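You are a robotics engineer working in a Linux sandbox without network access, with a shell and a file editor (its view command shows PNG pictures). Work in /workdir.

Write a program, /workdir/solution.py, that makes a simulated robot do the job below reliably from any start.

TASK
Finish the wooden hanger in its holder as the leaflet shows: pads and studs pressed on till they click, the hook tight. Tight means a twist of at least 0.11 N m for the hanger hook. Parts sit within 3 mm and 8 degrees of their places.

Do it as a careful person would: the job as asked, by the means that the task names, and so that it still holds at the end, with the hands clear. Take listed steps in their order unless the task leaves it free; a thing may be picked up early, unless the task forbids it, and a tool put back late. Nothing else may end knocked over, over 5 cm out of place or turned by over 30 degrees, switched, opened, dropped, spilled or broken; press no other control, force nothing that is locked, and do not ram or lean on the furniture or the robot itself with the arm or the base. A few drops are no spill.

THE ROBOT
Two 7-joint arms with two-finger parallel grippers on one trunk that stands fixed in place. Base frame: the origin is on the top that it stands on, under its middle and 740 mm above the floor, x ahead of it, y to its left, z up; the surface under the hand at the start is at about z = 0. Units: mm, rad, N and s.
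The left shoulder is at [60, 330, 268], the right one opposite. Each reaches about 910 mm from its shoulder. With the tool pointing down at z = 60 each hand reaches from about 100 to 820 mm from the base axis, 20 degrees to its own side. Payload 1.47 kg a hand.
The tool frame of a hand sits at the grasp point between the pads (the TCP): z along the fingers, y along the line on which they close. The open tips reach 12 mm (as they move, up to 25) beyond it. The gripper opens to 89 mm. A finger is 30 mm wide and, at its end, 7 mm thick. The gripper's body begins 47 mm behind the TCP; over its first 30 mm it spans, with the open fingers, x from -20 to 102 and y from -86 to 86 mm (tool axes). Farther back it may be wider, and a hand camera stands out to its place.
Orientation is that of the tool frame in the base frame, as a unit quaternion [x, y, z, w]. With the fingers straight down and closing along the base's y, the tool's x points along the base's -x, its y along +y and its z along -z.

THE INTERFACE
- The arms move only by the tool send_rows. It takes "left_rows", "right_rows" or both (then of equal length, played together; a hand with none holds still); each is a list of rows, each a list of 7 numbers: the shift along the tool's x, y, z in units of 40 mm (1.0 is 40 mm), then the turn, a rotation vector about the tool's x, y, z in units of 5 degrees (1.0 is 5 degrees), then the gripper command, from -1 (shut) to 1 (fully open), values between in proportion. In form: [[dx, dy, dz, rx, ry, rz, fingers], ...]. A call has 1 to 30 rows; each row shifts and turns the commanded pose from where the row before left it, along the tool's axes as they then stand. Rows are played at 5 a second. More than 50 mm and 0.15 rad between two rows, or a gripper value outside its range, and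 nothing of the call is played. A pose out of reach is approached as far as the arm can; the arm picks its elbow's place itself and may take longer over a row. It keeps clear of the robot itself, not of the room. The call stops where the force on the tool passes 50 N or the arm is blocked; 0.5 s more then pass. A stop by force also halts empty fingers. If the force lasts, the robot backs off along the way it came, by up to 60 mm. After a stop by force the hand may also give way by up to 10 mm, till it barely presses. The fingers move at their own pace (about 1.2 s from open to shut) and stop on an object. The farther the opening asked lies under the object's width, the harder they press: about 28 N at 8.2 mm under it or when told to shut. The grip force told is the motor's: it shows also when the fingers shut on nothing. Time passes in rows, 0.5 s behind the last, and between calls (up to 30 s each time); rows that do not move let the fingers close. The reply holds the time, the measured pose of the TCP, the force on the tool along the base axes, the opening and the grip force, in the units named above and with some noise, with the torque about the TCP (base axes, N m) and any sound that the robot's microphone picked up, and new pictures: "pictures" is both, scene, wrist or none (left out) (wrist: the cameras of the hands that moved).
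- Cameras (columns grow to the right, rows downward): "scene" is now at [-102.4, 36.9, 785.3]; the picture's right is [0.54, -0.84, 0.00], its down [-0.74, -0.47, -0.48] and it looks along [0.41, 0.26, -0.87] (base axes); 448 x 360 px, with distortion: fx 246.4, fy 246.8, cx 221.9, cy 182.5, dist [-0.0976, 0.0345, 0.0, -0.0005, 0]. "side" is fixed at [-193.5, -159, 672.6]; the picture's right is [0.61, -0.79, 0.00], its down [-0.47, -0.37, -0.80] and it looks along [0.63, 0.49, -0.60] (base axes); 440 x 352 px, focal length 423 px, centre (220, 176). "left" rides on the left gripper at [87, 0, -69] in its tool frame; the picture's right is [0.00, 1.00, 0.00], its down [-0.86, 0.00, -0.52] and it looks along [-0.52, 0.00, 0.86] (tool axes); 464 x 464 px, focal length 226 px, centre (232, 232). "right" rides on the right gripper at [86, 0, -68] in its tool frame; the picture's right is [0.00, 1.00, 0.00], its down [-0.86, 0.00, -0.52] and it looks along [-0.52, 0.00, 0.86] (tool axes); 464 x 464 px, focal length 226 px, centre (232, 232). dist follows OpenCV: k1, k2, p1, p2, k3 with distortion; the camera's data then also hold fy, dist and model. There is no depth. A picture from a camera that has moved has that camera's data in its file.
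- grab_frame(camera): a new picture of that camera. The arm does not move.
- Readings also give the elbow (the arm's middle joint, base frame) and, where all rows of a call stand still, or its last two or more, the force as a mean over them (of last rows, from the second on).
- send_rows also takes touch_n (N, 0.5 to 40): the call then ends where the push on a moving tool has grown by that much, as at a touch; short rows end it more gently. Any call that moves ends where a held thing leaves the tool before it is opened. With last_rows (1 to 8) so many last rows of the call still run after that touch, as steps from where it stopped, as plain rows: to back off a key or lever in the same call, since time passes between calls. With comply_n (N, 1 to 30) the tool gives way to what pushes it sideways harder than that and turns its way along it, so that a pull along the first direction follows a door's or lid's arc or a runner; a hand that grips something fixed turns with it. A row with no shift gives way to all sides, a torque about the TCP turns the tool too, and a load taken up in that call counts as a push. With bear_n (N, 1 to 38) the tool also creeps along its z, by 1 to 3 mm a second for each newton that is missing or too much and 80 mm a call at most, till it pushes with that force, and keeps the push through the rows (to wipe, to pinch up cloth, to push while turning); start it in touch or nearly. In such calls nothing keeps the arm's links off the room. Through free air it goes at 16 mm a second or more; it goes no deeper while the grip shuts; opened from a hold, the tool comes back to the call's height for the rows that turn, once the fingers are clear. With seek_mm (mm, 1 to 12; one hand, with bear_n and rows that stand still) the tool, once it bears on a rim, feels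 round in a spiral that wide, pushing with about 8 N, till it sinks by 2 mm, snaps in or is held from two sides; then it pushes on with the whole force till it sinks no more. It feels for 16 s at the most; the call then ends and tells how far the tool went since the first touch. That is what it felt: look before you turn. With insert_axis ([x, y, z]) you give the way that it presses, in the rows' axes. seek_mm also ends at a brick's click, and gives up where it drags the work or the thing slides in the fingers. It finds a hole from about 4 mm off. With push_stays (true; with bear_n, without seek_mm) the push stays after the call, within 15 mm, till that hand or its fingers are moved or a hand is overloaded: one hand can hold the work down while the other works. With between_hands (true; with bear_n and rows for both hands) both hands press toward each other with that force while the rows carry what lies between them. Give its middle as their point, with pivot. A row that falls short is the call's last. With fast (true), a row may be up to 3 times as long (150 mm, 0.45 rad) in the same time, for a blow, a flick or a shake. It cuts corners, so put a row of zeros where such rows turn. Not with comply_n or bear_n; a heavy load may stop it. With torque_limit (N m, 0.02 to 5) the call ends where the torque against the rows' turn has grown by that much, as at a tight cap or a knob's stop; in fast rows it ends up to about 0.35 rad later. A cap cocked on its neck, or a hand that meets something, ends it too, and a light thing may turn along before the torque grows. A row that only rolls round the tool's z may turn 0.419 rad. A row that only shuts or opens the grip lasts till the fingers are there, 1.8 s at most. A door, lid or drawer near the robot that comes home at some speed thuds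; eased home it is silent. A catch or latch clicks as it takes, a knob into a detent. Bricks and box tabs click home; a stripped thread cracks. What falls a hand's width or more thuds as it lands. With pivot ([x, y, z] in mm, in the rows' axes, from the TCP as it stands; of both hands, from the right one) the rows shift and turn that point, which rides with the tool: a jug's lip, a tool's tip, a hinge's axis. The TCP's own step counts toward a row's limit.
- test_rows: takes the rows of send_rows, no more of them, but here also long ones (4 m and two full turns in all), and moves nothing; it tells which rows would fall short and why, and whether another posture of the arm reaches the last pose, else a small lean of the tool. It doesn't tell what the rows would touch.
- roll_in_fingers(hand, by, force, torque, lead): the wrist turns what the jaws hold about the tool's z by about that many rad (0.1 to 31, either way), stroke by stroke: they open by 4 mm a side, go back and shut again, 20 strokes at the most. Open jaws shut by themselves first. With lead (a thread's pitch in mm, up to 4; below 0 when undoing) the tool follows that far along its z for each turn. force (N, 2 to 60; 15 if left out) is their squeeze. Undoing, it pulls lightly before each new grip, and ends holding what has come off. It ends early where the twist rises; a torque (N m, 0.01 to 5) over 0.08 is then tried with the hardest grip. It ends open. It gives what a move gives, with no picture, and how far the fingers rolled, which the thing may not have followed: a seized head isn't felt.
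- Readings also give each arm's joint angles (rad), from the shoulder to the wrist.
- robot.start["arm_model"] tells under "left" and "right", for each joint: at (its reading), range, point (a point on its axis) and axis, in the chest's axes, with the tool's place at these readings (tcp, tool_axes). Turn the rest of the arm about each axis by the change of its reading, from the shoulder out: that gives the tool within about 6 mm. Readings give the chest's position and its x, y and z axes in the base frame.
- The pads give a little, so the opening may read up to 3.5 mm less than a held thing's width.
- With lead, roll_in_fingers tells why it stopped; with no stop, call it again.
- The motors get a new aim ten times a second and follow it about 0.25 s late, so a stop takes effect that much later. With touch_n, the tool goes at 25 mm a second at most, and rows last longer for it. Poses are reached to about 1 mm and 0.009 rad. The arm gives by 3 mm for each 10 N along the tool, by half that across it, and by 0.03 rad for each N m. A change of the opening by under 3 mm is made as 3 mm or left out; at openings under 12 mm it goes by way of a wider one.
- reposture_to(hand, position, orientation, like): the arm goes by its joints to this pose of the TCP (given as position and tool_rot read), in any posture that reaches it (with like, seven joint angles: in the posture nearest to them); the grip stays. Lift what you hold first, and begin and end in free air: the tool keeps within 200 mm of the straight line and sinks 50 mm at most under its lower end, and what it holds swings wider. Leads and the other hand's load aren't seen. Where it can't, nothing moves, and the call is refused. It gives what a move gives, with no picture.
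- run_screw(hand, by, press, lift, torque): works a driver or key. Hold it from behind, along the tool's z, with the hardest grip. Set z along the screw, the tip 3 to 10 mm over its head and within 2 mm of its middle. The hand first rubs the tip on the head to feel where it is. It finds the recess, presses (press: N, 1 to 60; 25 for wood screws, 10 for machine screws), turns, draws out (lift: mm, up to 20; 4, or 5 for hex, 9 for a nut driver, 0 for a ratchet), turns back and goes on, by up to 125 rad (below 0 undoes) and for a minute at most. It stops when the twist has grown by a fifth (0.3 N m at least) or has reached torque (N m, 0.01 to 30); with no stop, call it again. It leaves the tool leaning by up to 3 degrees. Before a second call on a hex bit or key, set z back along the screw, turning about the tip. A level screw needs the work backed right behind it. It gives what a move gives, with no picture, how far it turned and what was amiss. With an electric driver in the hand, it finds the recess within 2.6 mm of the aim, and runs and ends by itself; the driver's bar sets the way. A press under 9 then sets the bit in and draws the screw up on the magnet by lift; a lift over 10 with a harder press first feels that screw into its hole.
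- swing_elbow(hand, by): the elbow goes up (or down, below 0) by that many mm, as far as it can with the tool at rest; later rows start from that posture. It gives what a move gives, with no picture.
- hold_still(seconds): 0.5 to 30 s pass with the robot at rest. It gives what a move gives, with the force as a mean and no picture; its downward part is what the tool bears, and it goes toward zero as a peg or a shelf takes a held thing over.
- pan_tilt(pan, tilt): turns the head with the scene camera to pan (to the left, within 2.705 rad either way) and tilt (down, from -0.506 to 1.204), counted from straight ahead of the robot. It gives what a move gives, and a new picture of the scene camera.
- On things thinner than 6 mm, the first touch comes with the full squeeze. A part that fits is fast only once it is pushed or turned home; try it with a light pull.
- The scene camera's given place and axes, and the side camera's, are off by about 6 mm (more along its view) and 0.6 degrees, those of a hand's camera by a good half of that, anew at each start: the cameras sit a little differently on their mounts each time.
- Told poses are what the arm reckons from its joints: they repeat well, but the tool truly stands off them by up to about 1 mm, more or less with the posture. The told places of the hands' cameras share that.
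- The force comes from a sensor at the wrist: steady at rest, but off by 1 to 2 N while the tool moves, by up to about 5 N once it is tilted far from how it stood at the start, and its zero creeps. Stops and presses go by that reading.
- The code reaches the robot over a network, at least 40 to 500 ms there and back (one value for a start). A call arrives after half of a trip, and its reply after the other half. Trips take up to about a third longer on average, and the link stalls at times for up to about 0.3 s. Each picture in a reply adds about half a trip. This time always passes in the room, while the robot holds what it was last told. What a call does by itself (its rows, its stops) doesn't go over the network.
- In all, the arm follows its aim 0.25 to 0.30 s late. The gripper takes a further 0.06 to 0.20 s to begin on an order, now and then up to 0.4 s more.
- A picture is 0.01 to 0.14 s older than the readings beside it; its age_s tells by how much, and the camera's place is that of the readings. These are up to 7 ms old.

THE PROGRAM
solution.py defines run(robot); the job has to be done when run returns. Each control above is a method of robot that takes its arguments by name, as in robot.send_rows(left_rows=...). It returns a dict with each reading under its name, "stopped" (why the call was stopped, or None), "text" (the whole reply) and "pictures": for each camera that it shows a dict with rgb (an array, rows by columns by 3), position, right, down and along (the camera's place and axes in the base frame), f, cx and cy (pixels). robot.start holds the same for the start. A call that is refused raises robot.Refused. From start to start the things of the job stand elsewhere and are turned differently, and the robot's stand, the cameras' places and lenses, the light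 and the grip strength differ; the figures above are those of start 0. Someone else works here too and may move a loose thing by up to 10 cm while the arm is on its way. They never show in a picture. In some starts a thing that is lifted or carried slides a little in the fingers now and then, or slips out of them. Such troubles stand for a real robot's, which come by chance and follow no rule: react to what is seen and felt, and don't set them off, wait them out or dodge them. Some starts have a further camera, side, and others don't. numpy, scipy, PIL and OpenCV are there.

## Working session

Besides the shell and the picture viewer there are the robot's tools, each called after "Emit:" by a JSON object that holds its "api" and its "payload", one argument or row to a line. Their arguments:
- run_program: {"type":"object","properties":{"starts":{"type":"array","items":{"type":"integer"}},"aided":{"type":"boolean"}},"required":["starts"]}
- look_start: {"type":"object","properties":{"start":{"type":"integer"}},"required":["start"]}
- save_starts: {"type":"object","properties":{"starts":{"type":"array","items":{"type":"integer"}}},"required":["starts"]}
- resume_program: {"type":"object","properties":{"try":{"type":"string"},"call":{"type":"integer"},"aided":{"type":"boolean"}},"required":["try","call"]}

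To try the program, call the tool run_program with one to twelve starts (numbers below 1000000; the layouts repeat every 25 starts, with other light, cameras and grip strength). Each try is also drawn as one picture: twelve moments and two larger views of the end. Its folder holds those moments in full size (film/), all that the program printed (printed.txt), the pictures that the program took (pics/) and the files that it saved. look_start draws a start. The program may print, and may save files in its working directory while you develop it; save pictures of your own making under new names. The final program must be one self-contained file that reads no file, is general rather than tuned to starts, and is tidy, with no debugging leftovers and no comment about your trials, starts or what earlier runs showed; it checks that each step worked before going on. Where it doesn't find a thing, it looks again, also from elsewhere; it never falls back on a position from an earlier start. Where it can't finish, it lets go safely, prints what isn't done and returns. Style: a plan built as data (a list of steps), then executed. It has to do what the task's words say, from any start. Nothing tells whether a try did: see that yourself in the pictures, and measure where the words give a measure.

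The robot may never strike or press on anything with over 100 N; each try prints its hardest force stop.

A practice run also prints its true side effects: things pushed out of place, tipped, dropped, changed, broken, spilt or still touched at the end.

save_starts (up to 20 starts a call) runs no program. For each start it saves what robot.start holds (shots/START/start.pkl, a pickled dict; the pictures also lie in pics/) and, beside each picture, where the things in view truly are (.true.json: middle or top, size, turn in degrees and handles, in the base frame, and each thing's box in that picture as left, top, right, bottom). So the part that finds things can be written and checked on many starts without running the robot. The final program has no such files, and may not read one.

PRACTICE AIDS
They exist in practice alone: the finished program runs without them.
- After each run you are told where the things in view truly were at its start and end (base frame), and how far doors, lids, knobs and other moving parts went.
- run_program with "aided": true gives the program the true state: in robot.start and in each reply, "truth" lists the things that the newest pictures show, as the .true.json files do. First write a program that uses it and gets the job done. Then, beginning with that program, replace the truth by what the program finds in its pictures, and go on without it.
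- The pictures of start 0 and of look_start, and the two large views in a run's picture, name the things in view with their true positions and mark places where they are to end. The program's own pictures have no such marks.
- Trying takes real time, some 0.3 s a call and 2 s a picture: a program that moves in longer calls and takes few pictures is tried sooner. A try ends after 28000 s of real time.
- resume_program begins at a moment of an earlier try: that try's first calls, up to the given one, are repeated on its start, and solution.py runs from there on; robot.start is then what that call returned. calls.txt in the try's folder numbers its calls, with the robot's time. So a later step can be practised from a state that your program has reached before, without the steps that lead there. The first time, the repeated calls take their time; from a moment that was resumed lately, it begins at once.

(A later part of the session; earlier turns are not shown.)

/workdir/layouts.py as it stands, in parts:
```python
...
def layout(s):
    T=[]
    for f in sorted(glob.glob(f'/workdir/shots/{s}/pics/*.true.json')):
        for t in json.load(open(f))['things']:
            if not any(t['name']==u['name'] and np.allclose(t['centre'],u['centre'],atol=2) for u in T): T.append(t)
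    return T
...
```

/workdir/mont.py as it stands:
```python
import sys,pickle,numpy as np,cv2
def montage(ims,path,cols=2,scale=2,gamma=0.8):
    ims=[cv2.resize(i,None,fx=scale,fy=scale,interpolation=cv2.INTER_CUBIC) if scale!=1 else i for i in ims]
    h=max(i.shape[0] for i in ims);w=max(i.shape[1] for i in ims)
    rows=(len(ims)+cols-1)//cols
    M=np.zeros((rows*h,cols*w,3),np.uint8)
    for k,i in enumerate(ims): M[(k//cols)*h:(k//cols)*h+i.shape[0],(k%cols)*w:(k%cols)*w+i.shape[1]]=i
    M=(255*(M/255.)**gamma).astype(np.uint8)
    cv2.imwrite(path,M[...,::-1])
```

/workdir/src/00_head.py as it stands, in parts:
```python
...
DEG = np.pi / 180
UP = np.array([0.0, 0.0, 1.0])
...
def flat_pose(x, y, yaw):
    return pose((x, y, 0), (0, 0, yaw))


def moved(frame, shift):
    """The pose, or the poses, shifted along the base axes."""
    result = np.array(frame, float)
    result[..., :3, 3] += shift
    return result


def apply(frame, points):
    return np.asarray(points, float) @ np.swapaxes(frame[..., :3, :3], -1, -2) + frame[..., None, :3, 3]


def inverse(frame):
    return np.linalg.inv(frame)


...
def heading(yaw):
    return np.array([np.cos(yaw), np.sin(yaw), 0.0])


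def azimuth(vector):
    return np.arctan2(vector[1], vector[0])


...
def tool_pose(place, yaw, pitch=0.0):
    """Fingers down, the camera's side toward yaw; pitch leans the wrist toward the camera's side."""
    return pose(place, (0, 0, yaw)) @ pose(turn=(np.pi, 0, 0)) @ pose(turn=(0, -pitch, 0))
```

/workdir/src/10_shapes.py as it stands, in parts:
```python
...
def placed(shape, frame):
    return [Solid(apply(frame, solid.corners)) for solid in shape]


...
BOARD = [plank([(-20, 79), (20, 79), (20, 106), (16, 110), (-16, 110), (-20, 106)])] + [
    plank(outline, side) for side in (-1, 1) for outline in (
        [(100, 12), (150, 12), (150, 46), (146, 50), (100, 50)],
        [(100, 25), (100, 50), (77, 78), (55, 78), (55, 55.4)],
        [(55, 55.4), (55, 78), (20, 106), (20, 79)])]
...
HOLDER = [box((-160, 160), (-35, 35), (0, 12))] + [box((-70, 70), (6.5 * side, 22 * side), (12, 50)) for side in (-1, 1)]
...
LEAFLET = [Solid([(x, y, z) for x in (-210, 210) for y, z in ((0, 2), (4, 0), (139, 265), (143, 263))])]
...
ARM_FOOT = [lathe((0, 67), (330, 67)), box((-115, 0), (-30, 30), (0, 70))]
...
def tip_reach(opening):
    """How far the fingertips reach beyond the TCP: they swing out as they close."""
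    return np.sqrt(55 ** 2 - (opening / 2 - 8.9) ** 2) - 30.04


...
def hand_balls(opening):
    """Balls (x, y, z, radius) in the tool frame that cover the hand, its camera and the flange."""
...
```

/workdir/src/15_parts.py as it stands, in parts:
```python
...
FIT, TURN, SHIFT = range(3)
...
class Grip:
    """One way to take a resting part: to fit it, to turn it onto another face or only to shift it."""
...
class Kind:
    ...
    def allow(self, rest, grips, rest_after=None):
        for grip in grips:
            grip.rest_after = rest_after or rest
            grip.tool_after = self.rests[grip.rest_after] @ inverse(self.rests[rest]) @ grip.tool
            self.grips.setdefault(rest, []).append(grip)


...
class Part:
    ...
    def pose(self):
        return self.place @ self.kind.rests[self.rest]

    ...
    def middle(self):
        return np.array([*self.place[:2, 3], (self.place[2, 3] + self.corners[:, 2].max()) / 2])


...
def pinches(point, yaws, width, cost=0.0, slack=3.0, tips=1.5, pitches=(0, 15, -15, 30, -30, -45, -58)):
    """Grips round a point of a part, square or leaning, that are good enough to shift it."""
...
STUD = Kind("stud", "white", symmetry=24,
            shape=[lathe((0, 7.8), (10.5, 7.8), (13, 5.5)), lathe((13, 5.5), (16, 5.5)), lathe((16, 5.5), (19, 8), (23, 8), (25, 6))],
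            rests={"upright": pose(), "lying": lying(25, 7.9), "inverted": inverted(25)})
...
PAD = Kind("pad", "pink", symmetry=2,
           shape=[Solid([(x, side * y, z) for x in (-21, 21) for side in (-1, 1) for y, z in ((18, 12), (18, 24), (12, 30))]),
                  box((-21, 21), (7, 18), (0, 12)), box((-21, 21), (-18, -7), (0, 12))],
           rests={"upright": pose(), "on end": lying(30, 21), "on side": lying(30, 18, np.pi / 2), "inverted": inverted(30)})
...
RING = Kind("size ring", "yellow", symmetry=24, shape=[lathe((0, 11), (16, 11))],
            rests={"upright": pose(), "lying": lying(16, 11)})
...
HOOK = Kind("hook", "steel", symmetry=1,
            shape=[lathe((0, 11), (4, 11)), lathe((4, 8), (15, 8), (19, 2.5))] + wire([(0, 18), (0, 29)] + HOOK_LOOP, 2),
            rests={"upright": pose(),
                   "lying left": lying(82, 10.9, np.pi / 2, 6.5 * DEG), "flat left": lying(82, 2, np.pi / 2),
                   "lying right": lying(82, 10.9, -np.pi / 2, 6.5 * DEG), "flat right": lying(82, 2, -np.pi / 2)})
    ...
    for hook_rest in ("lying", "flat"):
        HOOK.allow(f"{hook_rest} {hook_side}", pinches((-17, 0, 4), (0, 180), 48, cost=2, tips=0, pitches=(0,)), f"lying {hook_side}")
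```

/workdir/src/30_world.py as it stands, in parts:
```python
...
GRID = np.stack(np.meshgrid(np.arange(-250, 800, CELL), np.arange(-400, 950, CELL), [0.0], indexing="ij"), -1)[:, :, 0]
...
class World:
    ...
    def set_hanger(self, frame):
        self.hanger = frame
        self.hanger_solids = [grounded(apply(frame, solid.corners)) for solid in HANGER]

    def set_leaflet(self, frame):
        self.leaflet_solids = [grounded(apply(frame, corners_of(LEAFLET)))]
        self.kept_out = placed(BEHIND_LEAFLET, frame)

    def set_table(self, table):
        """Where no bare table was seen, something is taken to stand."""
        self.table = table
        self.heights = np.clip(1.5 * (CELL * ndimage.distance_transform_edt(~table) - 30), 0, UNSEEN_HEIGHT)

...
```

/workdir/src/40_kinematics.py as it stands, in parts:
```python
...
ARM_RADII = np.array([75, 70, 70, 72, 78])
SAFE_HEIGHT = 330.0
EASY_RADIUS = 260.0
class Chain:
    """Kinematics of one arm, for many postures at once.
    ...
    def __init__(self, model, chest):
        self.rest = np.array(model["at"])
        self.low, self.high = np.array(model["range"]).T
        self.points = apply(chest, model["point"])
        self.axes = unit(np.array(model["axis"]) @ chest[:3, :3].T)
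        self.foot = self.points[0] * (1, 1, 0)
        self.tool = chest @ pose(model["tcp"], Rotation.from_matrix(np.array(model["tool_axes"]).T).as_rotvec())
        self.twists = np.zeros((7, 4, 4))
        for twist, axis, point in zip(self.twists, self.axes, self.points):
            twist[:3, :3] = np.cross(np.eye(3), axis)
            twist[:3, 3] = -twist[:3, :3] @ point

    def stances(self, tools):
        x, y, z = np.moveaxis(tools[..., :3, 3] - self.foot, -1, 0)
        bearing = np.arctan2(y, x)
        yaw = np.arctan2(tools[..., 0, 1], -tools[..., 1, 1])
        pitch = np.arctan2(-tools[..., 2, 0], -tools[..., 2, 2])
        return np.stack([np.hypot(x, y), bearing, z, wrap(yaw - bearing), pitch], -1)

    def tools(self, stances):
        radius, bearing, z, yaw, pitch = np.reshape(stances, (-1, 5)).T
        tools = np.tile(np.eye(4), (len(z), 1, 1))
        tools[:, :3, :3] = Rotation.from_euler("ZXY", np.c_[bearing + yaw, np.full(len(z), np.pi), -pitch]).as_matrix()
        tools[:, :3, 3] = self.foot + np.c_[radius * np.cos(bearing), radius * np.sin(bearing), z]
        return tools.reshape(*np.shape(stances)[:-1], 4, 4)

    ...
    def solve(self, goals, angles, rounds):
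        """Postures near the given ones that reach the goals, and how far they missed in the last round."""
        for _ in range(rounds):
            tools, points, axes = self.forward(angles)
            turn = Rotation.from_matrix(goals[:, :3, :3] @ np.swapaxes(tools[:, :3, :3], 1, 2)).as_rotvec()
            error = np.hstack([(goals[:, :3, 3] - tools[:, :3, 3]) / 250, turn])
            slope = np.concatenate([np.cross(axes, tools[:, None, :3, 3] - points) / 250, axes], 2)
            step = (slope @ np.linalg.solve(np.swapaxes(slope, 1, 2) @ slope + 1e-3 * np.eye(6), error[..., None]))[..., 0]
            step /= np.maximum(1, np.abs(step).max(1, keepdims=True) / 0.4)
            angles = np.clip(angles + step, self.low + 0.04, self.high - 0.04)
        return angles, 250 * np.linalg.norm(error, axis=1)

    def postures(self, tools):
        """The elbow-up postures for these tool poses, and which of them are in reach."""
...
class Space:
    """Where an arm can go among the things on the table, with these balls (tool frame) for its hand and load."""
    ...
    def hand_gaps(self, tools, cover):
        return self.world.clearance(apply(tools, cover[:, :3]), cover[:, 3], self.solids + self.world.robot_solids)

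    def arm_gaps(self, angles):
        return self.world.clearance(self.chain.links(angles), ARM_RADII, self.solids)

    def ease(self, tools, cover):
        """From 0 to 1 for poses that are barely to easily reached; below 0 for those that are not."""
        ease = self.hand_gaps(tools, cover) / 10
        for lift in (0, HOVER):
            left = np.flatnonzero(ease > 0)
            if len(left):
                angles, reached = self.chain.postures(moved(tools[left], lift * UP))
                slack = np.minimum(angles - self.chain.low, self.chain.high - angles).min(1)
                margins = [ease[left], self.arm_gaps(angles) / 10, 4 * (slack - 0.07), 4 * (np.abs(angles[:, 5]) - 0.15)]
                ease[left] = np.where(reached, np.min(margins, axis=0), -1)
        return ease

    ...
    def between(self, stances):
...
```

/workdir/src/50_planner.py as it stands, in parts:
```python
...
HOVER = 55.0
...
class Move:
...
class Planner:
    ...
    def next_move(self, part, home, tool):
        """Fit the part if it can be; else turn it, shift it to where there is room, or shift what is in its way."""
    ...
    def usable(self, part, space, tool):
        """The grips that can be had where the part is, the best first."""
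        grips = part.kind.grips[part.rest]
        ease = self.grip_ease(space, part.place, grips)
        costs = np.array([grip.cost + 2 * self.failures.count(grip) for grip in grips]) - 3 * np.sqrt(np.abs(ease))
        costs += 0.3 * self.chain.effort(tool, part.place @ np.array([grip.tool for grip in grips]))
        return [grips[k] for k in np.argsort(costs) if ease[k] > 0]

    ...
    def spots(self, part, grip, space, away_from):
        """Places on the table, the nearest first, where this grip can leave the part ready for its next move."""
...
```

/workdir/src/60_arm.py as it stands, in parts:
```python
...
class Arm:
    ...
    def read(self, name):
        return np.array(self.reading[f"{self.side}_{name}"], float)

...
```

View /workdir/v/a.png

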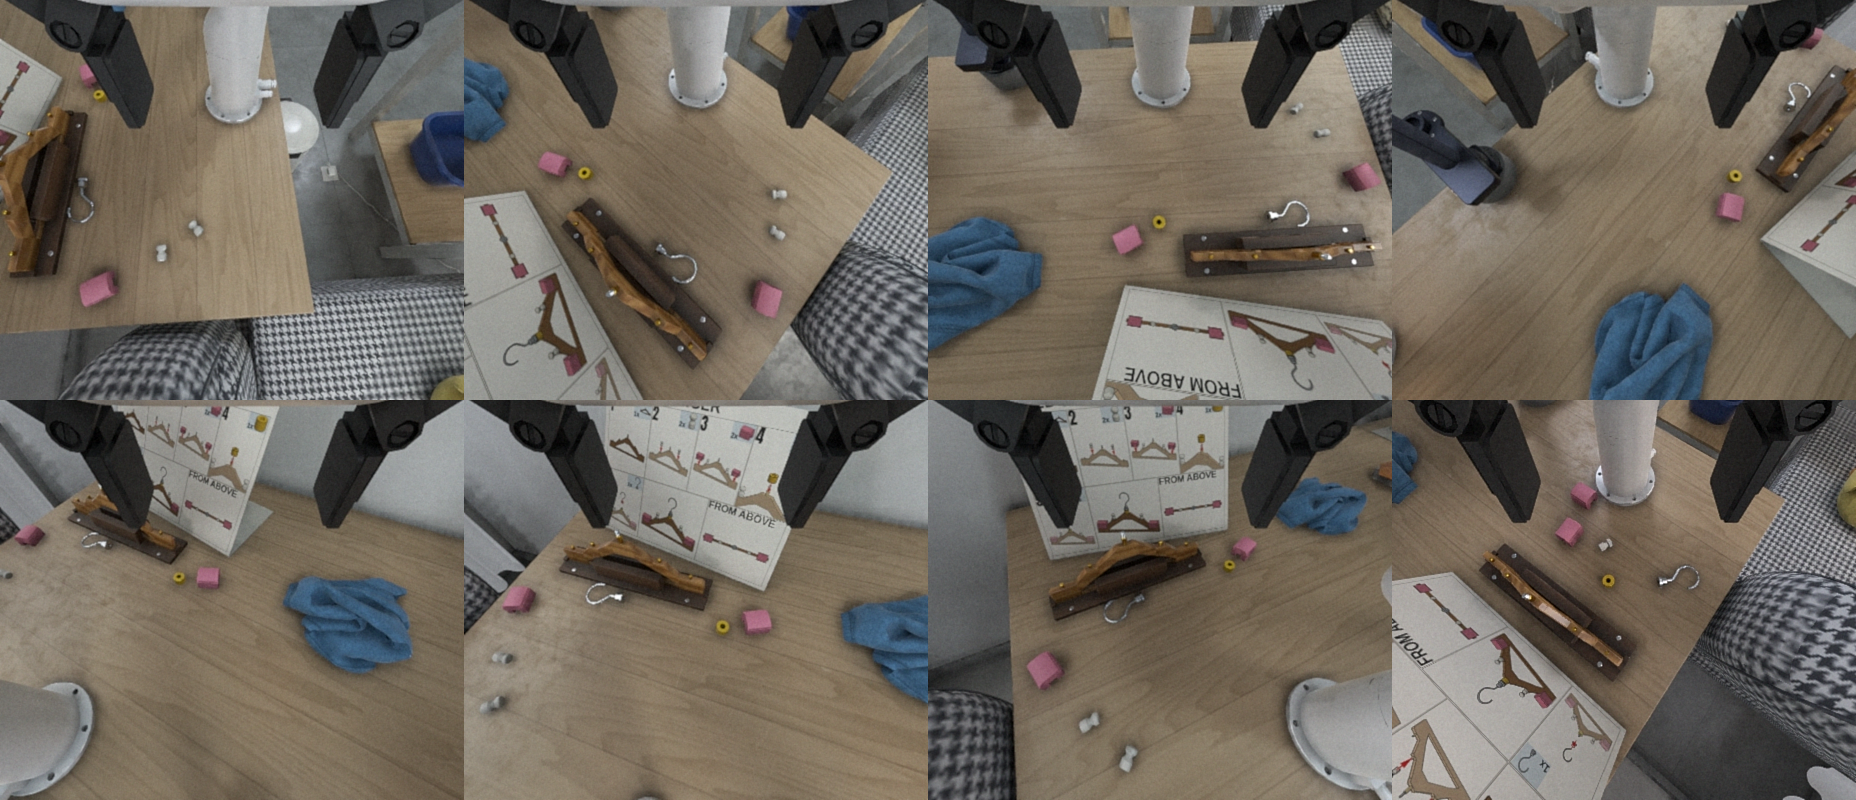

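```bash
cd /workdir && cat > truthlib.py <<'E'
KINDS_BY={'ring':RING,'pad':PAD,'stud':STUD,'hook':HOOK}
def true_parts(T):
    out=[]
    for t in T:
        k=KINDS_BY.get(t['name'].split()[-1])
        if not k: continue
        x,y,z=t['centre'];yaw=t['yaw']*DEG; tilt=t['tilt']
        if z>45: continue
        rest='upright'
        if tilt>135: rest='inverted' if k is not RING else 'upright'
        elif tilt>45:
            rest='lying'
            if k is HOOK: rest='lying right' if z>4 else 'flat right'; yaw+=np.pi/2
            if k is PAD: rest='on side'
        out.append(Part(k,rest,flat_pose(x,y,yaw)))
    return out
def true_frames(T):
    H=L=None
    for t in T:
        if 'wooden' in t['name']: H=flat_pose(*t['centre'][:2],t['yaw']*DEG)
        if 'leaflet' in t['name']: L=flat_pose(*t['centre'][:2],t['yaw']*DEG)@pose((0,-96.5,0))
    return H,L
E
cat > lib.py <<'E'
import glob,pickle,time,sys,os
os.environ['OMP_NUM_THREADS']='1';os.environ['OPENBLAS_NUM_THREADS']='1'
for _f in sorted(glob.glob('/workdir/src/*.py'))+['/workdir/truthlib.py']: exec(compile(open(_f).read(),_f,'exec'))
np.set_printoptions(suppress=True,linewidth=200,precision=2)
from mont import montage
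E
cat > plantest.py <<'E'
from lib import *
from layouts import layout
def truth(s):
    T=layout(s)
    for f in glob.glob('runs/*/truth.pkl')+glob.glob('runs/*/survey.pkl'):
        if int(f.split('start')[1].split('/')[0])%25==s:
            D=pickle.load(open(f,'rb')); D=sum([r['truth'] for r in D],[]) if 'survey' in f else D
            T+=[t for t in D if 'wooden' in t['name'] or 'leaflet' in t['name'] or 'blue' in t['name']]; break
    return T
def make(s):
    st=pickle.load(open(f'shots/{s}/start.pkl','rb')); c=Chain(st['arm_model']['left'],pose(st['chest position']))
    T=truth(s); H,L=true_frames(T)
    if H is None and L is None: H=flat_pose(420,330,-np.pi/2)
    if H is None: H=L@pose((0,-70,0))
    if L is None: L=H@pose((0,80,0))
    w=World(placed(ARM_FOOT,pose(c.foot))); w.set_hanger(H); w.set_leaflet(L); w.parts=true_parts(T)
    G=apply(inverse(L),GRID.reshape(-1,3)).reshape(GRID.shape)
    edge=max(660,max(p.middle[1] for p in w.parts)+30)
    tab=(GRID[...,0]>-30)&(GRID[...,1]<edge)&(G[...,1]<200)&~((G[...,1]>0)&(abs(G[...,0])<210))
    for t in T:
        if 'blue' in t['name']: tab&=np.linalg.norm(GRID-t['centre'],axis=-1)>120
    w.set_table(tab); return c,w
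def homes(H): return [(STUD,H@pose((-67,0,78))),(STUD,H@pose((67,0,78))),(PAD,H@pose((-124,0,38))),(PAD,H@pose((124,0,38))),(RING,H@pose((0,0,110))),(HOOK,H@pose((0,0,129)))]
def desc(c,t):
    s=c.stances(t); return f'r{s[0]:.0f}y{s[3]/DEG:.0f}p{s[4]/DEG:.0f}'
def solve(c,w):
    pl=Planner(c,w); tool=c.tools(np.array([300,0,300,0,0])); log=[]; good=True
    for kind,home in homes(w.hanger):
        for it in range(6):
            cand=sorted([p for p in w.parts if p.kind is kind and not p.fitted],key=lambda p:(p.rest!='upright',np.linalg.norm(p.middle-home[:3,3])))
            m=next(filter(None,(pl.next_move(p,home,tool) for p in cand)),None)
            if not m: log.append(f'**NO {kind.name} {cand[0].middle[:2].round()}**'); cand[0].fitted=True; cand[0].place=home; good=False; break
            g=m.grip
            if g.purpose==SHIFT: log.append(f'{m.part.kind.name[-4:]}({desc(c,m.pick)}w{g.width}o{g.opening})')
            else: log.append('FT'[g.purpose])
            m.part.place,m.part.rest,tool=m.target,g.rest_after,m.drop
            if g.purpose==FIT: m.part.fitted=True; break
    return good,log
if __name__=='__main__':
    for s in map(int,sys.argv[1:]) if sys.argv[1:] else range(25):
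        t=time.time(); print(s,' '.join(solve(*make(s))[1]),round(time.time()-t))
E
python3 plantest.py
```

```text
0 stud(r254y20p15w16o34) T F stud(r272y-15p-0w16o34) T F F pad(r193y1p30w42o60) F F hook(r326y-109p-0w22o40) T F 10
1 stud(r237y-9p15w16o34) stud(r325y-19p-0w16o34) T F T F pad(r136y13p30w36o54) F F F **NO hook [363. 299.]** 5
2 stud(r322y-13p-0w16o34) stud(r461y-38p-0w16o34) stud(r461y-38p-0w16o34) stud(r461y-38p-0w16o34) stud(r461y-38p-0w16o34) stud(r461y-38p-0w16o34) stud(r380y30p-0w16o34) T F pad(r213y4p15w36o54) F F F hook(r231y-5p15w22o40) T F 11
3 stud(r223y6p30w25o43) T F stud(r233y57p15w16o34) T F F pad(r161y44p30w36o54) F F F 7
4 stud(r255y-3p15w16o34) T F stud(r289y7p-0w16o34) T F F pad(r377y76p-0w36o54) F ring(r226y-66p30w22o40) F hook(r308y-51p-0w22o40) T F 8
5 stud(r246y-64p30w16o34) T F stud(r306y88p-0w16o34) T F pad(r203y-36p30w42o60) F F F **NO hook [381. 362.]** 7
6 stud(r345y32p-0w16o34) T F T F F F F **NO hook [363. 537.]** 5
7 stud(r355y0p-0w28o46) T F T F pad(r174y3p30w36o54) F pad(r209y41p30w36o54) F ring(r223y-55p30w22o40) F hook(r321y-143p-0w22o40) T F 7
8 stud(r185y-1p30w25o43) T F stud(r302y10p-0w16o34) stud(r455y42p-0w16o34) stud(r455y42p-0w16o34) stud(r455y42p-0w16o34) stud(r455y42p-0w16o34) stud(r455y42p-0w16o34) F pad(r222y-14p30w36o54) F F hook(r359y-67p-0w22o40) T F 9
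9 stud(r157y135p-30w16o34) stud(r230y146p-15w16o34) T F T F pad(r168y100p-45w42o60) pad(r97y5p30w51o69) F F ring(r228y-120p-30w22o40) F hook(r235y-96p-30w22o40) T F 10
10 stud(r205y65p30w16o34) T F **NO stud [219. 350.]** pad(r116y-117p-45w51o69) pad(r153y-23p30w36o54) F pad(r300y68p-0w42o60) pad(r300y68p-0w42o60) pad(r300y68p-0w42o60) pad(r300y68p-0w42o60) pad(r300y68p-0w42o60) pad(r300y68p-0w42o60) ring(r226y51p30w22o40) F hook(r281y-171p-0w48o66) T F 22
11 stud(r285y-53p-0w16o34) T F T F F F F T F 4
12 stud(r152y17p30w16o34) T F stud(r261y108p-0w16o34) T F F pad(r204y92p-45w36o54) F ring(r222y-138p-15w22o40) F hook(r158y-77p-58w22o40) hook(r480y37p-0w22o40) hook(r480y37p-0w22o40) hook(r480y37p-0w22o40) hook(r480y37p-0w22o40) hook(r480y37p-0w22o40) 7
13 stud(r288y-160p-0w25o43) T F stud(r133y110p-45w16o34) T F pad(r205y9p15w36o54) pad(r216y5p30w36o54) F F F hook(r253y-99p-30w22o40) T F 8
14 stud(r363y-48p-58w16o34) stud(r186y50p30w16o34) T F T F F pad(r220y-10p15w36o54) F F hook(r295y47p-0w22o40) T F 12
15 stud(r146y-14p30w25o43) T F **NO stud [406. 486.]** pad(r209y13p30w42o60) F pad(r215y62p30w36o54) F ring(r175y-20p30w22o40) F hook(r229y22p15w22o40) T F 13
16 stud(r327y-12p-0w16o34) stud(r476y63p-0w16o34) stud(r476y63p-0w16o34) stud(r476y63p-0w16o34) stud(r476y63p-0w16o34) stud(r476y63p-0w16o34) stud(r476y63p-0w16o34) stud(r476y63p-0w16o34) stud(r476y63p-0w16o34) stud(r476y63p-0w16o34) stud(r476y63p-0w16o34) stud(r476y63p-0w16o34) pad(r171y24p30w42o60) F pad(r207y-8p30w36o54) F F hook(r274y-18p-0w22o40) hook(r478y35p-0w22o40) hook(r478y35p-0w22o40) hook(r478y35p-0w22o40) hook(r478y35p-0w22o40) hook(r478y35p-0w22o40) 7
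17 stud(r181y18p15w16o34) stud(r149y-54p30w16o34) T F T F pad(r182y21p30w42o60) F pad(r215y12p30w36o54) F F hook(r255y2p15w22o40) T F 12
18 stud(r241y67p15w16o34) T F stud(r147y152p-30w16o34) T F F pad(r181y99p-45w36o54) F ring(r224y-1p30w22o40) F hook(r302y-75p-0w22o40) T F 11
19 stud(r306y-86p-0w16o34) stud(r344y22p-0w16o34) T F T F pad(r173y-24p30w36o54) F pad(r139y10p30w36o54) F F hook(r252y-69p15w22o40) T F 12
20 T F stud(r161y22p30w25o43) T F pad(r215y5p30w42o60) F pad(r102y-10p30w42o60) F F F 9
21 stud(r243y-21p15w16o34) stud(r345y-64p-0w16o34) T F T F pad(r228y16p15w42o60) F pad(r170y27p30w42o60) F ring(r218y-71p-58w22o40) F hook(r246y0p15w22o40) T F 10
22 stud(r215y148p-15w16o34) T F stud(r277y76p-0w16o34) T F pad(r197y3p30w42o60) F pad(r150y-27p30w36o54) F F hook(r277y-78p-30w22o40) T F 10
23 stud(r232y33p15w16o34) T F stud(r242y47p30w16o34) T F F pad(r145y24p30w42o60) F ring(r139y-6p30w22o40) F **NO hook [343. 493.]** 5
24 T F stud(r192y-31p30w16o34) T F pad(r126y-40p30w42o60) F pad(r211y29p30w36o54) F F **NO hook [296. 573.]** 5
```

```bash
cd /workdir && python3 - <<'E'
import re
def sub(f,a,b):
    s=open(f).read(); assert a in s,(f,a); open(f,'w').write(s.replace(a,b))
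sub('src/40_kinematics.py','self.low + 0.04, self.high - 0.04','self.low, self.high')
sub('src/40_kinematics.py','''                slack = np.minimum(angles - self.chain.low, self.chain.high - angles).min(1)
                margins = [ease[left], self.arm_gaps(angles) / 10, 4 * (slack - 0.07), 4 * (np.abs(angles[:, 5]) - 0.15)]''','''                slack = (np.minimum(angles - self.chain.low, self.chain.high - angles) - JOINT_MARGINS).min(1)
                margins = [ease[left], self.arm_gaps(angles) / 10, 6 * slack, 4 * (angles[:, 5] - 0.15)]''')
sub('src/40_kinematics.py','SAFE_HEIGHT =','JOINT_MARGINS = np.array([0.2, 0.2, 0.2, 0.015, 0.2, 0.2, 0.15])\nSAFE_HEIGHT =')
sub('src/15_parts.py','''        HOOK.allow(f"{hook_rest} {hook_side}", pinches((-17, 0, 4), (0, 180), 48, cost=2, tips=0, pitches=(0,)), f"lying {hook_side}")
''','''        HOOK.allow(f"{hook_rest} {hook_side}", [
            Grip(SHIFT, tool_pose((-17, 0, tip_reach(12)) + 18 * heading(way * DEG), (way + side) * DEG), 12, 30, cost=6, slack=6)
            for way in (135, 160, 180, 200, 225) for side in (-90, 90)], f"lying {hook_side}")
''')
E
cat > ed.py <<'E'
def sub(f,a,b):
    import glob
    f=glob.glob(f'/workdir/src/{f}*')[0] if f[0].isdigit() else f
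    s=open(f).read(); assert s.count(a)==1,(f,a,s.count(a)); open(f,'w').write(s.replace(a,b))
E
cat > t.py <<'E'
from plantest import *
c,w=make(10); p=[p for p in w.parts if p.kind is STUD and p.middle[1]>300][0]; sp=Space(c,w,[p]); print(azimuth(p.place[:,0])/DEG)
for y in range(0,360,10):
    wd=16*abs(np.cos(y*DEG))+25*abs(np.sin(y*DEG))
    G=[g for g in pinches((0,0,8),(y,),wd,pitches=(35,25,15,-15,-30,-40,-50,-60)) if g.opening<wd+9]
    T=p.place@np.array([g.tool for g in G]); q,ok=c.postures(T)
    if ok.any(): print(y,sp.hand_gaps(T,hand_balls(wd+8)).round(),ok*1)
for z in (25,70,110):
    r=np.arange(180,240.); q,ok=c.postures(c.tools(np.array([[x,0,z,1,0] for x in r]))); print(z,r[ok&(q[:,3]<3.144)].min())
E
python3 t.py
```

```text
42.0
0 [-30. -15.  -5.  -8. -29. -29. -32. -32.] [1 1 1 0 0 0 0 0]
10 [-27. -15.  -7.  -9.  -8. -11. -11. -11.] [1 1 0 0 0 0 0 0]
20 [-23. -16. -10.  -9.  -9.  -8.  -8.  -8.] [1 1 0 0 0 0 0 1]
30 [-27. -15. -18. -11. -10. -10. -10. -11.] [1 1 0 0 0 0 1 1]
40 [-28. -29. -25. -12. -12. -12. -12. -12.] [1 1 0 0 0 0 1 1]
50 [-29. -19. -12. -12. -12. -12. -12. -12.] [1 0 0 0 0 1 1 0]
60 [-20. -17. -13. -12. -12. -12. -12. -13.] [1 0 0 0 1 1 1 0]
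70 [-16. -15. -15. -13. -12. -12. -12. -18.] [0 0 0 0 1 1 1 0]
80 [-16. -13. -12. -15. -12. -13. -12. -19.] [0 0 0 0 1 1 1 0]
90 [-10. -13. -15. -16. -12. -16. -14. -15.] [0 0 0 0 1 1 0 0]
100 [ -9.  -9. -12. -15. -13. -17. -13. -18.] [0 0 0 0 1 1 0 0]
110 [-28. -25.  -9. -15. -14. -17. -15. -25.] [0 0 0 1 1 1 0 0]
120 [-52. -42. -13. -12. -17. -16. -17. -46.] [0 0 0 1 1 1 0 0]
130 [-78. -57. -28. -12. -19. -19. -21. -63.] [0 0 0 1 1 0 0 0]
160 [-79. -58. -29.  -3. -19. -21. -32. -76.] [0 0 0 1 1 0 0 0]
170 [-53. -43. -13.  -4. -21. -18. -25. -68.] [0 0 0 1 1 1 0 0]
180 [-29. -26.  -8.  -5. -23. -23. -28. -54.] [0 0 0 1 1 1 0 0]
190 [ -9.  -8.  -9.  -8. -20. -25. -25. -34.] [0 0 0 0 1 1 0 0]
200 [ -9.  -9.  -9. -13. -19. -28. -26. -26.] [0 0 0 0 1 1 0 0]
210 [-10.  -9. -10. -14. -29. -25. -27. -31.] [0 0 0 0 1 1 1 0]
220 [-12. -12. -12. -15. -19. -25. -29. -27.] [0 0 0 0 1 1 1 0]
230 [-12. -12. -12. -12. -23. -27. -29. -27.] [1 0 0 0 1 1 1 0]
240 [-12. -12. -12. -13. -19. -20. -21. -21.] [1 0 0 0 0 1 1 0]
250 [-12. -12. -13. -15. -16. -15. -14. -20.] [1 1 0 0 0 0 1 0]
260 [-14. -12. -15. -12. -15. -12. -12. -12.] [1 1 0 0 0 0 1 1]
270 [-14. -12. -16. -15. -10. -10. -11. -11.] [1 1 0 0 0 0 0 1]
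280 [-15. -14. -15. -12.  -9. -10. -10. -13.] [1 1 0 0 0 0 0 0]
290 [-14. -14. -15.  -9. -28. -28. -31. -31.] [1 1 1 0 0 0 0 0]
300 [-15. -16. -12. -13. -50. -53. -52. -55.] [1 1 1 0 0 0 0 0]
310 [-17. -17. -12. -19. -71. -77. -77. -77.] [1 1 1 0 0 0 0 0]
320 [ -19.  -18.   -7.  -21.  -86. -103. -100. -105.] [1 1 1 0 0 0 0 0]
330 [ -20.  -15.   -4.  -22.  -86. -104. -101. -106.] [1 1 1 0 0 0 0 0]
340 [-21. -12.  -3. -19. -72. -78. -78. -78.] [1 1 1 0 0 0 0 0]
350 [-21. -15.  -4. -13. -51. -53. -53. -56.] [1 1 1 0 0 0 0 0]
25 215.0
70 206.0
110 183.0
```

```bash
cd /workdir && cat > t.py <<'E'
from plantest import *
c,w=make(10); I=[]
for i in (2,5,8,9):
    p=pickle.load(open(f'runs/011_start10/snap0{i}.pkl','rb'))['pictures']['left']
    def pr(X): v=(X-p['position'])@np.c_[p['right'],p['down'],p['along']]; return v[...,:2]/v[...,2:]*p['f']+232
    o=(pr(np.array([225,350,8]))-40).astype(int); S=6
    im=cv2.resize(np.pad(p['rgb'],((40,40),(40,40),(0,0)))[o[1]+40:o[1]+120,o[0]+40:o[0]+120],None,fx=S,fy=S,interpolation=cv2.INTER_CUBIC)
    for s in HOLDER[:1]:
        for e in s.creases:
            for a in (pr(apply(w.hanger,np.linspace(*e,60)))-o)*S: cv2.circle(im,tuple(a.astype(int)),1,(0,255,0),-1)
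    for q in w.parts:
        if q.kind is STUD: cv2.polylines(im,[cv2.convexHull(((pr(q.corners)-o)*S).astype('i4'))],True,(255,0,0))
    I.append(im)
montage(I,'v/a.png',4,1,.7)
E
python3 t.py
```

```text
(no output)
```

View /workdir/v/a.png

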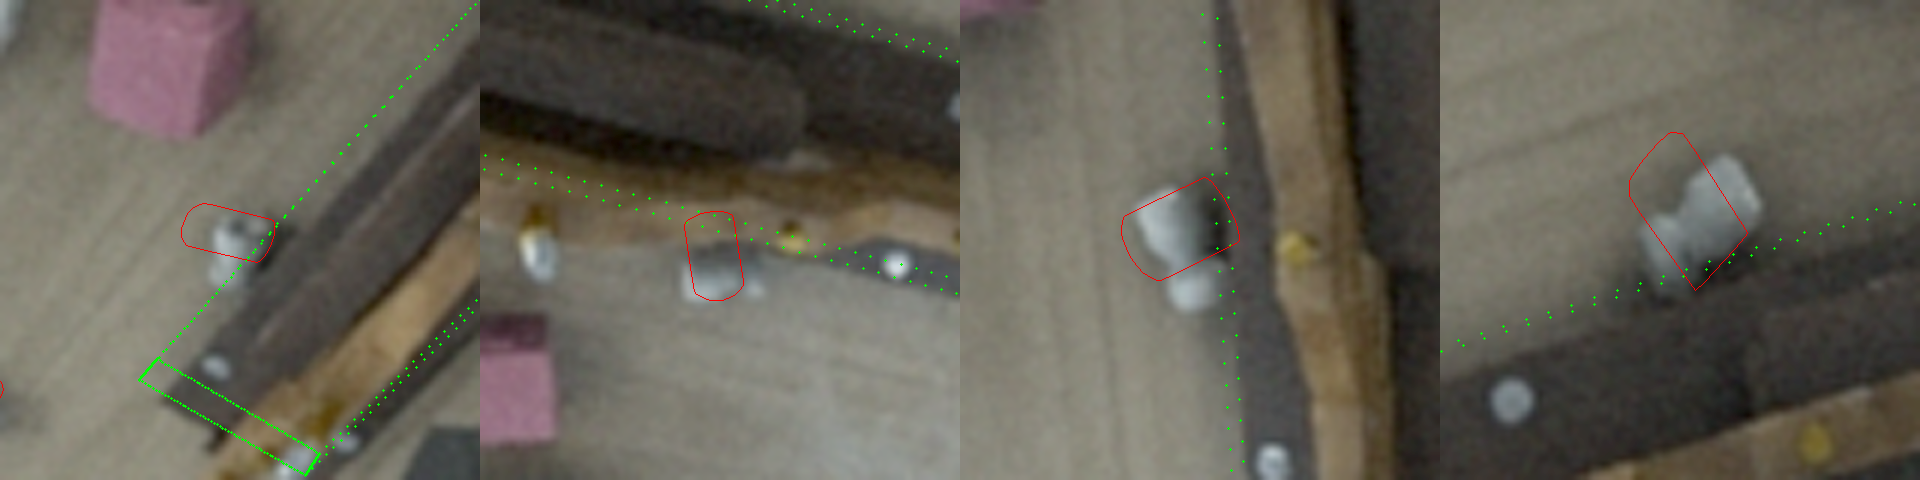

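```bash
cd /workdir && cat > t.py <<'E'
from plantest import *
c,w=make(10); p=[p for p in w.parts if p.kind is STUD and p.middle[1]>300][0]; p.place=flat_pose(218.5,350,132*DEG)
st=pickle.load(open(f'shots/10/start.pkl','rb')); cr=Chain(st['arm_model']['right'],pose(st['chest position']))
for ch in (c,cr):
  sp=Space(ch,w,[p]); res=[]
  for y in range(0,360,10):
    wd=16*abs(np.cos(y*DEG))+25*abs(np.sin(y*DEG))
    for x in (-7,0,7):
      G=[g for g in pinches((x*abs(np.cos(y*DEG))**4,0,8),(y,),wd,pitches=(35,25,15,0,-15,-30,-40,-50,-60)) if g.opening<wd+9]
      T=p.place@np.array([g.tool for g in G]); q,ok=ch.postures(T); gap=sp.hand_gaps(T,hand_balls(wd+8))
      res+=[(round(float(g),1),y,x,desc(ch,t)) for g,t,o in zip(gap,T,ok) if o]
  print(sorted(res)[::-1][:8])
E
python3 t.py; python3 plantest.py 1 2 5 6 7 8 12 16 23 24 | sed 's/pad([^)]*)/p/g'; python3 -c "
from layouts import *
for s in range(25): print(s,[(t['yaw'],t['tilt']) for t in layout(s) if 'stud' in t['name'] and t['tilt']!=89],end=' ')"
```

```text
[(-2.5, 250, 7, 'r155y15p15'), (-2.5, 250, 0, 'r155y15p15'), (-2.5, 250, -7, 'r156y15p15'), (-2.5, 70, 7, 'r155y-165p-15'), (-2.5, 70, 0, 'r155y-165p-15'), (-2.5, 70, -7, 'r156y-165p-15'), (-3.2, 240, 7, 'r155y5p15'), (-3.5, 240, 0, 'r155y5p15')]
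[(2.7, 240, 7, 'r694y-66p-0'), (2.5, 240, 0, 'r694y-66p-0'), (2.3, 240, -7, 'r694y-66p-0'), (0.3, 250, 7, 'r693y-56p-0'), (0.3, 250, 0, 'r693y-56p-0'), (0.2, 250, -7, 'r693y-56p-0'), (-0.7, 230, 7, 'r696y-76p-0'), (-1.3, 230, 0, 'r696y-76p-0')]
1 stud(r241y-9p-0w16o34) stud(r325y-19p-0w16o34) T F T F p F F F hook(r297y-148p-0w12o30) T F 5
2 stud(r322y-13p-0w16o34) T F stud(r380y30p-0w16o34) T F F F F hook(r231y-5p15w22o40) T F 10
5 stud(r246y-64p-0w16o34) T F stud(r306y88p-0w16o34) T F p F F F hook(r296y106p-0w12o30) T F 6
6 stud(r345y32p-0w16o34) T F T F F F F hook(r373y8p-0w12o30) T F 7
7 stud(r355y0p-0w28o46) T F T F p F p F F hook(r321y-143p-0w22o40) T F 4
8 stud(r185y-1p30w25o43) T F stud(r302y10p-0w16o34) T F F F F hook(r359y-67p-0w22o40) T F 7
12 stud(r152y17p30w16o34) T F stud(r261y108p-0w16o34) T F F p F F hook(r161y-72p30w22o40) T F 9
16 stud(r327y-12p-0w16o34) stud(r476y63p-0w16o34) stud(r476y63p-0w16o34) stud(r476y63p-0w16o34) stud(r476y63p-0w16o34) stud(r476y63p-0w16o34) stud(r476y63p-0w16o34) stud(r476y63p-0w16o34) stud(r476y63p-0w16o34) stud(r476y63p-0w16o34) stud(r476y63p-0w16o34) stud(r476y63p-0w16o34) p F p F F hook(r274y-18p-0w22o40) T F 6
23 stud(r232y33p15w16o34) T F stud(r241y47p-0w16o34) T F F p F ring(r139y-21p30w22o40) F hook(r293y95p-0w12o30) T F 4
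24 T F stud(r192y-31p30w16o34) stud(r458y-98p-0w16o34) stud(r458y-98p-0w16o34) stud(r458y-98p-0w16o34) stud(r458y-98p-0w16o34) stud(r458y-98p-0w16o34) p F p F F hook(r357y-14p-0w12o30) hook(r482y106p-0w22o40) hook(r482y106p-0w22o40) hook(r482y106p-0w22o40) hook(r482y106p-0w22o40) hook(r482y106p-0w22o40) 6
0 [] 1 [] 2 [] 3 [] 4 [] 5 [] 6 [] 7 [(34.0, 87)] 8 [] 9 [] 10 [(42.0, 88)] 11 [] 12 [] 13 [] 14 [] 15 [] 16 [] 17 [] 18 [] 19 [] 20 [] 21 [] 22 [] 23 [] 24 [] 
```

```bash
cd /workdir && cat > t.py <<'E'
from plantest import *
c,w=make(16); pl=Planner(c,w); tool=c.tools(np.array([300,0,300,0,0])); home=homes(w.hanger)[0][1]
p=sorted([p for p in w.parts if p.kind is STUD],key=lambda p:np.linalg.norm(p.middle-home[:3,3]))[0]
m=pl.next_move(p,home,tool); p.place=m.target; sp=Space(c,w,[p])
g=[g for g in pl.usable(p,sp,tool) if g.purpose==TURN][0]
for t in itertools.islice(pl.spots(p,g,sp,None),3):
    m=Move(p,g,t); s,e=moved(m.pick,HOVER*UP),moved(m.drop,HOVER*UP); print(desc(c,s),desc(c,e),c.postures(np.array([s,e]))[0])
q=c.postures(s[None])[0]
for T in c.between([c.stances(s),c.stances(e)]):
    q,mi=c.solve(T[None],q,3); print(q,mi)
E
python3 t.py
```

```text
Traceback (most recent call last):
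  File "/workdir/t.py", line 5, in <module>
    g=[g for g in pl.usable(p,sp,tool) if g.purpose==TURN][0]
      ~~~~~~~~~~~~~~~~~~~~~~~~~~~~~~~~~~~~~~~~~~~~~~~~~~~~^^^
IndexError: list index out of range
```

```bash
cd /workdir && python3 -c "
from ed import sub
sub('50','for yaw in (-0.3, 0.3))','for yaw in (-0.25, 0, 0.25))')" && cat > t.py <<'E'
from plantest import *
import collections
D=collections.defaultdict(list); W=[]
pics=[]
for s in range(25):
    st=pickle.load(open(f'shots/{s}/start.pkl','rb')); pics+=[(s,st['pictures'][k]) for k in('left','right')]
for s in (6,9): pics+=[(s,r['pictures']['left']) for r in pickle.load(open(f'runs/013_start{s}/survey.pkl','rb'))]
pics+=[(0,pickle.load(open(f'runs/004_start0/snap{i:02d}.pkl','rb'))['pictures']['left']) for i in range(15)]
pics+=[(10,pickle.load(open(f'runs/011_start10/snap{i:02d}.pkl','rb'))['pictures']['left']) for i in range(10)]
for s,p in pics:
    T=truth(s); H,L=true_frames(T)
    lg=np.log(cv2.GaussianBlur(p['rgb'].astype('f4'),(0,0),0.6)+4); F=np.dstack([lg[...,0]-lg[...,1],lg[...,1]-lg[...,2],lg.mean(2)])
    def mask(shape,fr):
        m=np.zeros((464,464),'u1')
        for so in shape:
            v=(apply(fr,so.corners)-p['position'])@np.c_[p['right'],p['down'],p['along']]
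            if v[:,2].min()<20: continue
            cv2.fillConvexPoly(m,cv2.convexHull((v[:,:2]/v[:,2:]*p['f']+232).astype('i4')),1)
        m[270:]=0; return m
    er=lambda m,k:cv2.erode(m,np.ones((k,k)))>0
    wood=None
    for q in true_parts(T):
        m=mask(q.kind.shape,q.pose); ring=(cv2.dilate(m,np.ones((21,21)))>cv2.dilate(m,np.ones((9,9)))); ring[270:]=0
        if m.sum()<20: continue
        wood=np.median(F[ring],0); W.append(wood); D['wood'].append(F[ring][::9]-wood)
        x=F[er(m,3) if q.kind is not HOOK else m>0]; D[q.kind.name].append(x[::len(x)//100+1]-wood)
    if wood is None: continue
    if H is not None:
        b=mask(BOARD,H); D['board'].append(F[er(b,5)][::9]-wood); D['holder'].append(F[er(mask(HOLDER,H)&~b,5)][::19]-wood)
    if L is not None: D['leaf'].append(F[er(mask(LEAFLET,L),15)][::99]-wood)
print(np.percentile(W,[2,10,50,90,98],axis=0).T)
I=[];J=[]
for k,v in D.items():
    v=np.vstack(v); print(k,len(v),*np.percentile(v,[10,50,90],axis=0).T)
    for out,(y,x,r) in ((I,(v[:,1],v[:,0],[[-.8,1.6],[-.6,1]])),(J,(v[:,2],v[:,0]+v[:,1],[[-2,1],[-1,2]]))):
        h=np.histogram2d(y,x,bins=(120,80),range=r)[0]; im=np.dstack([(255*(h/h.max())**.4).astype('u1')]*3)
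        im[int(-r[0][0]/(r[0][1]-r[0][0])*120),:,0]=200; im[:,int(-r[1][0]/(r[1][1]-r[1][0])*80),0]=200; im[:,0]=100; out.append(im[::-1])
montage(I+J,'v/a.png',len(I),2.5,1)
E
python3 t.py
```

```text
[[0.01 0.06 0.12 0.17 0.2 ]
 [0.09 0.13 0.19 0.24 0.28]
 [4.12 4.32 4.53 4.75 4.88]]
wood 35370 [-0.02  0.    0.02] [-0.02  0.    0.02] [-0.24 -0.    0.11]
size ring 4326 [0.   0.02 0.08] [0.22 0.79 1.38] [-0.87 -0.11  0.13]
pad 9262 [0.16 0.31 0.36] [-0.37 -0.33 -0.14] [-0.38  0.14  0.35]
stud 7363 [-0.14 -0.12 -0.02] [-0.19 -0.15 -0.02] [-0.31  0.24  0.54]
hook 5278 [-0.16 -0.07  0.  ] [-0.21 -0.1   0.01] [-0.47 -0.07  0.4 ]
board 14621 [0.1  0.17 0.23] [0.13 0.31 0.44] [-0.71 -0.23  0.07]
holder 15291 [-0.01  0.07  0.16] [-0.09 -0.02  0.12] [-1.19 -0.73 -0.45]
leaf 4787 [-0.14 -0.12  0.08] [-0.17 -0.13 -0.01] [-0.07  0.48  0.65]
```

View /workdir/v/a.png

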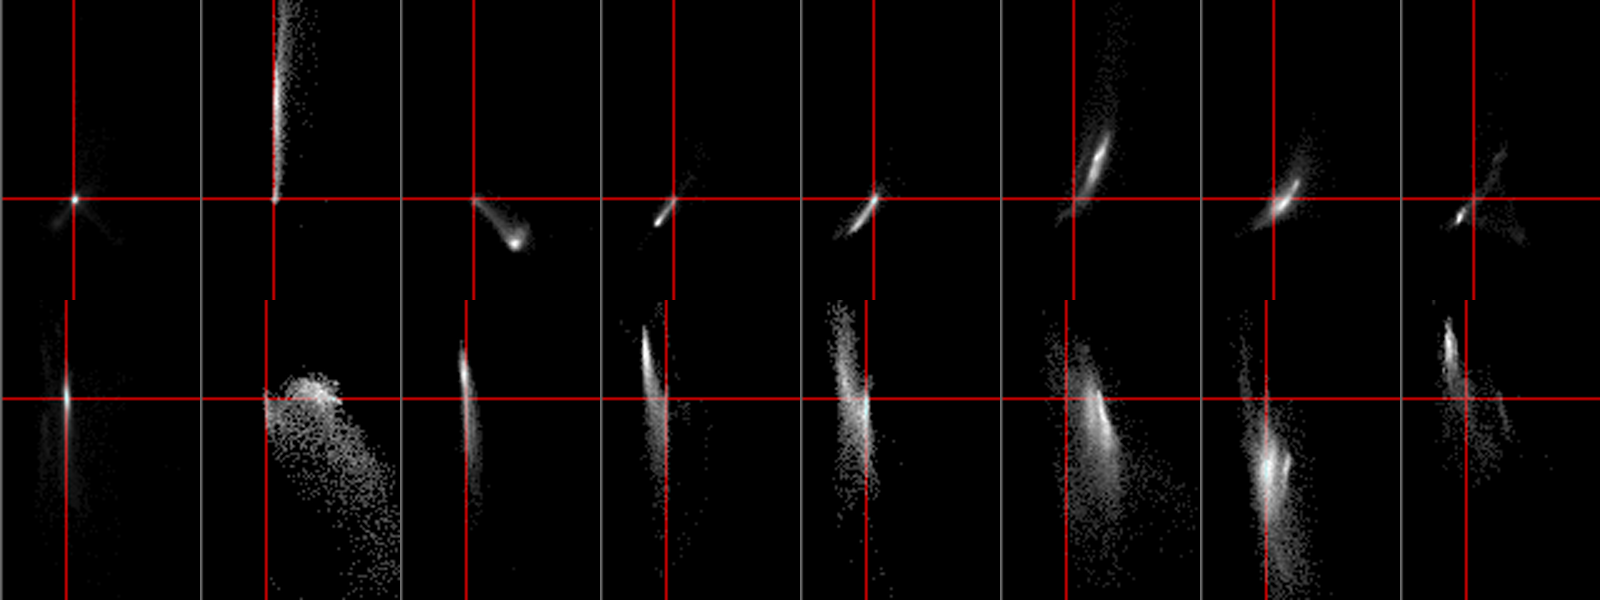

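```bash
cd /workdir && cat > t.py <<'E'
from plantest import *
pics=[(0,pickle.load(open(f'runs/004_start0/snap{i:02d}.pkl','rb'))['pictures']['left']) for i in range(15)]
pics+=[(6,r['pictures']['left']) for r in pickle.load(open(f'runs/013_start6/survey.pkl','rb'))[5:6]]
C=[]
for s,p in pics:
    lg=np.log(cv2.GaussianBlur(p['rgb'].astype('f4'),(0,0),0.6)+4); warm=lg[...,0]-lg[...,2]
    for q in true_parts(truth(s)):
        v=(q.middle-p['position'])@np.c_[p['right'],p['down'],p['along']]; c=(v[:2]/v[2]*p['f']+232).astype(int); r=int((q.kind.height*.5+12)*226/v[2])
        if q.kind in(STUD,HOOK) and v[2]>0 and r<c[0]<464-r and r<c[1]<280:
            sl=np.s_[c[1]-r:c[1]+r,c[0]-r:c[0]+r]; w=np.median(warm[sl])-warm[sl]
            C.append((q.kind.name,v[2] if s==0 else 0,np.vstack([cv2.resize(x,(190,190),interpolation=2) for x in (p['rgb'][sl],np.dstack([np.clip(w/.3*200+30,0,255).astype('u1')]*3))])))
C.sort(key=lambda c:c[1])
montage([c[2] for c in C if c[0]=='stud'][:10]+[c[2] for c in C if c[0]=='hook'][:10],'v/a.png',10,1,.9)
E
python3 t.py
```

```text
(no output)
```

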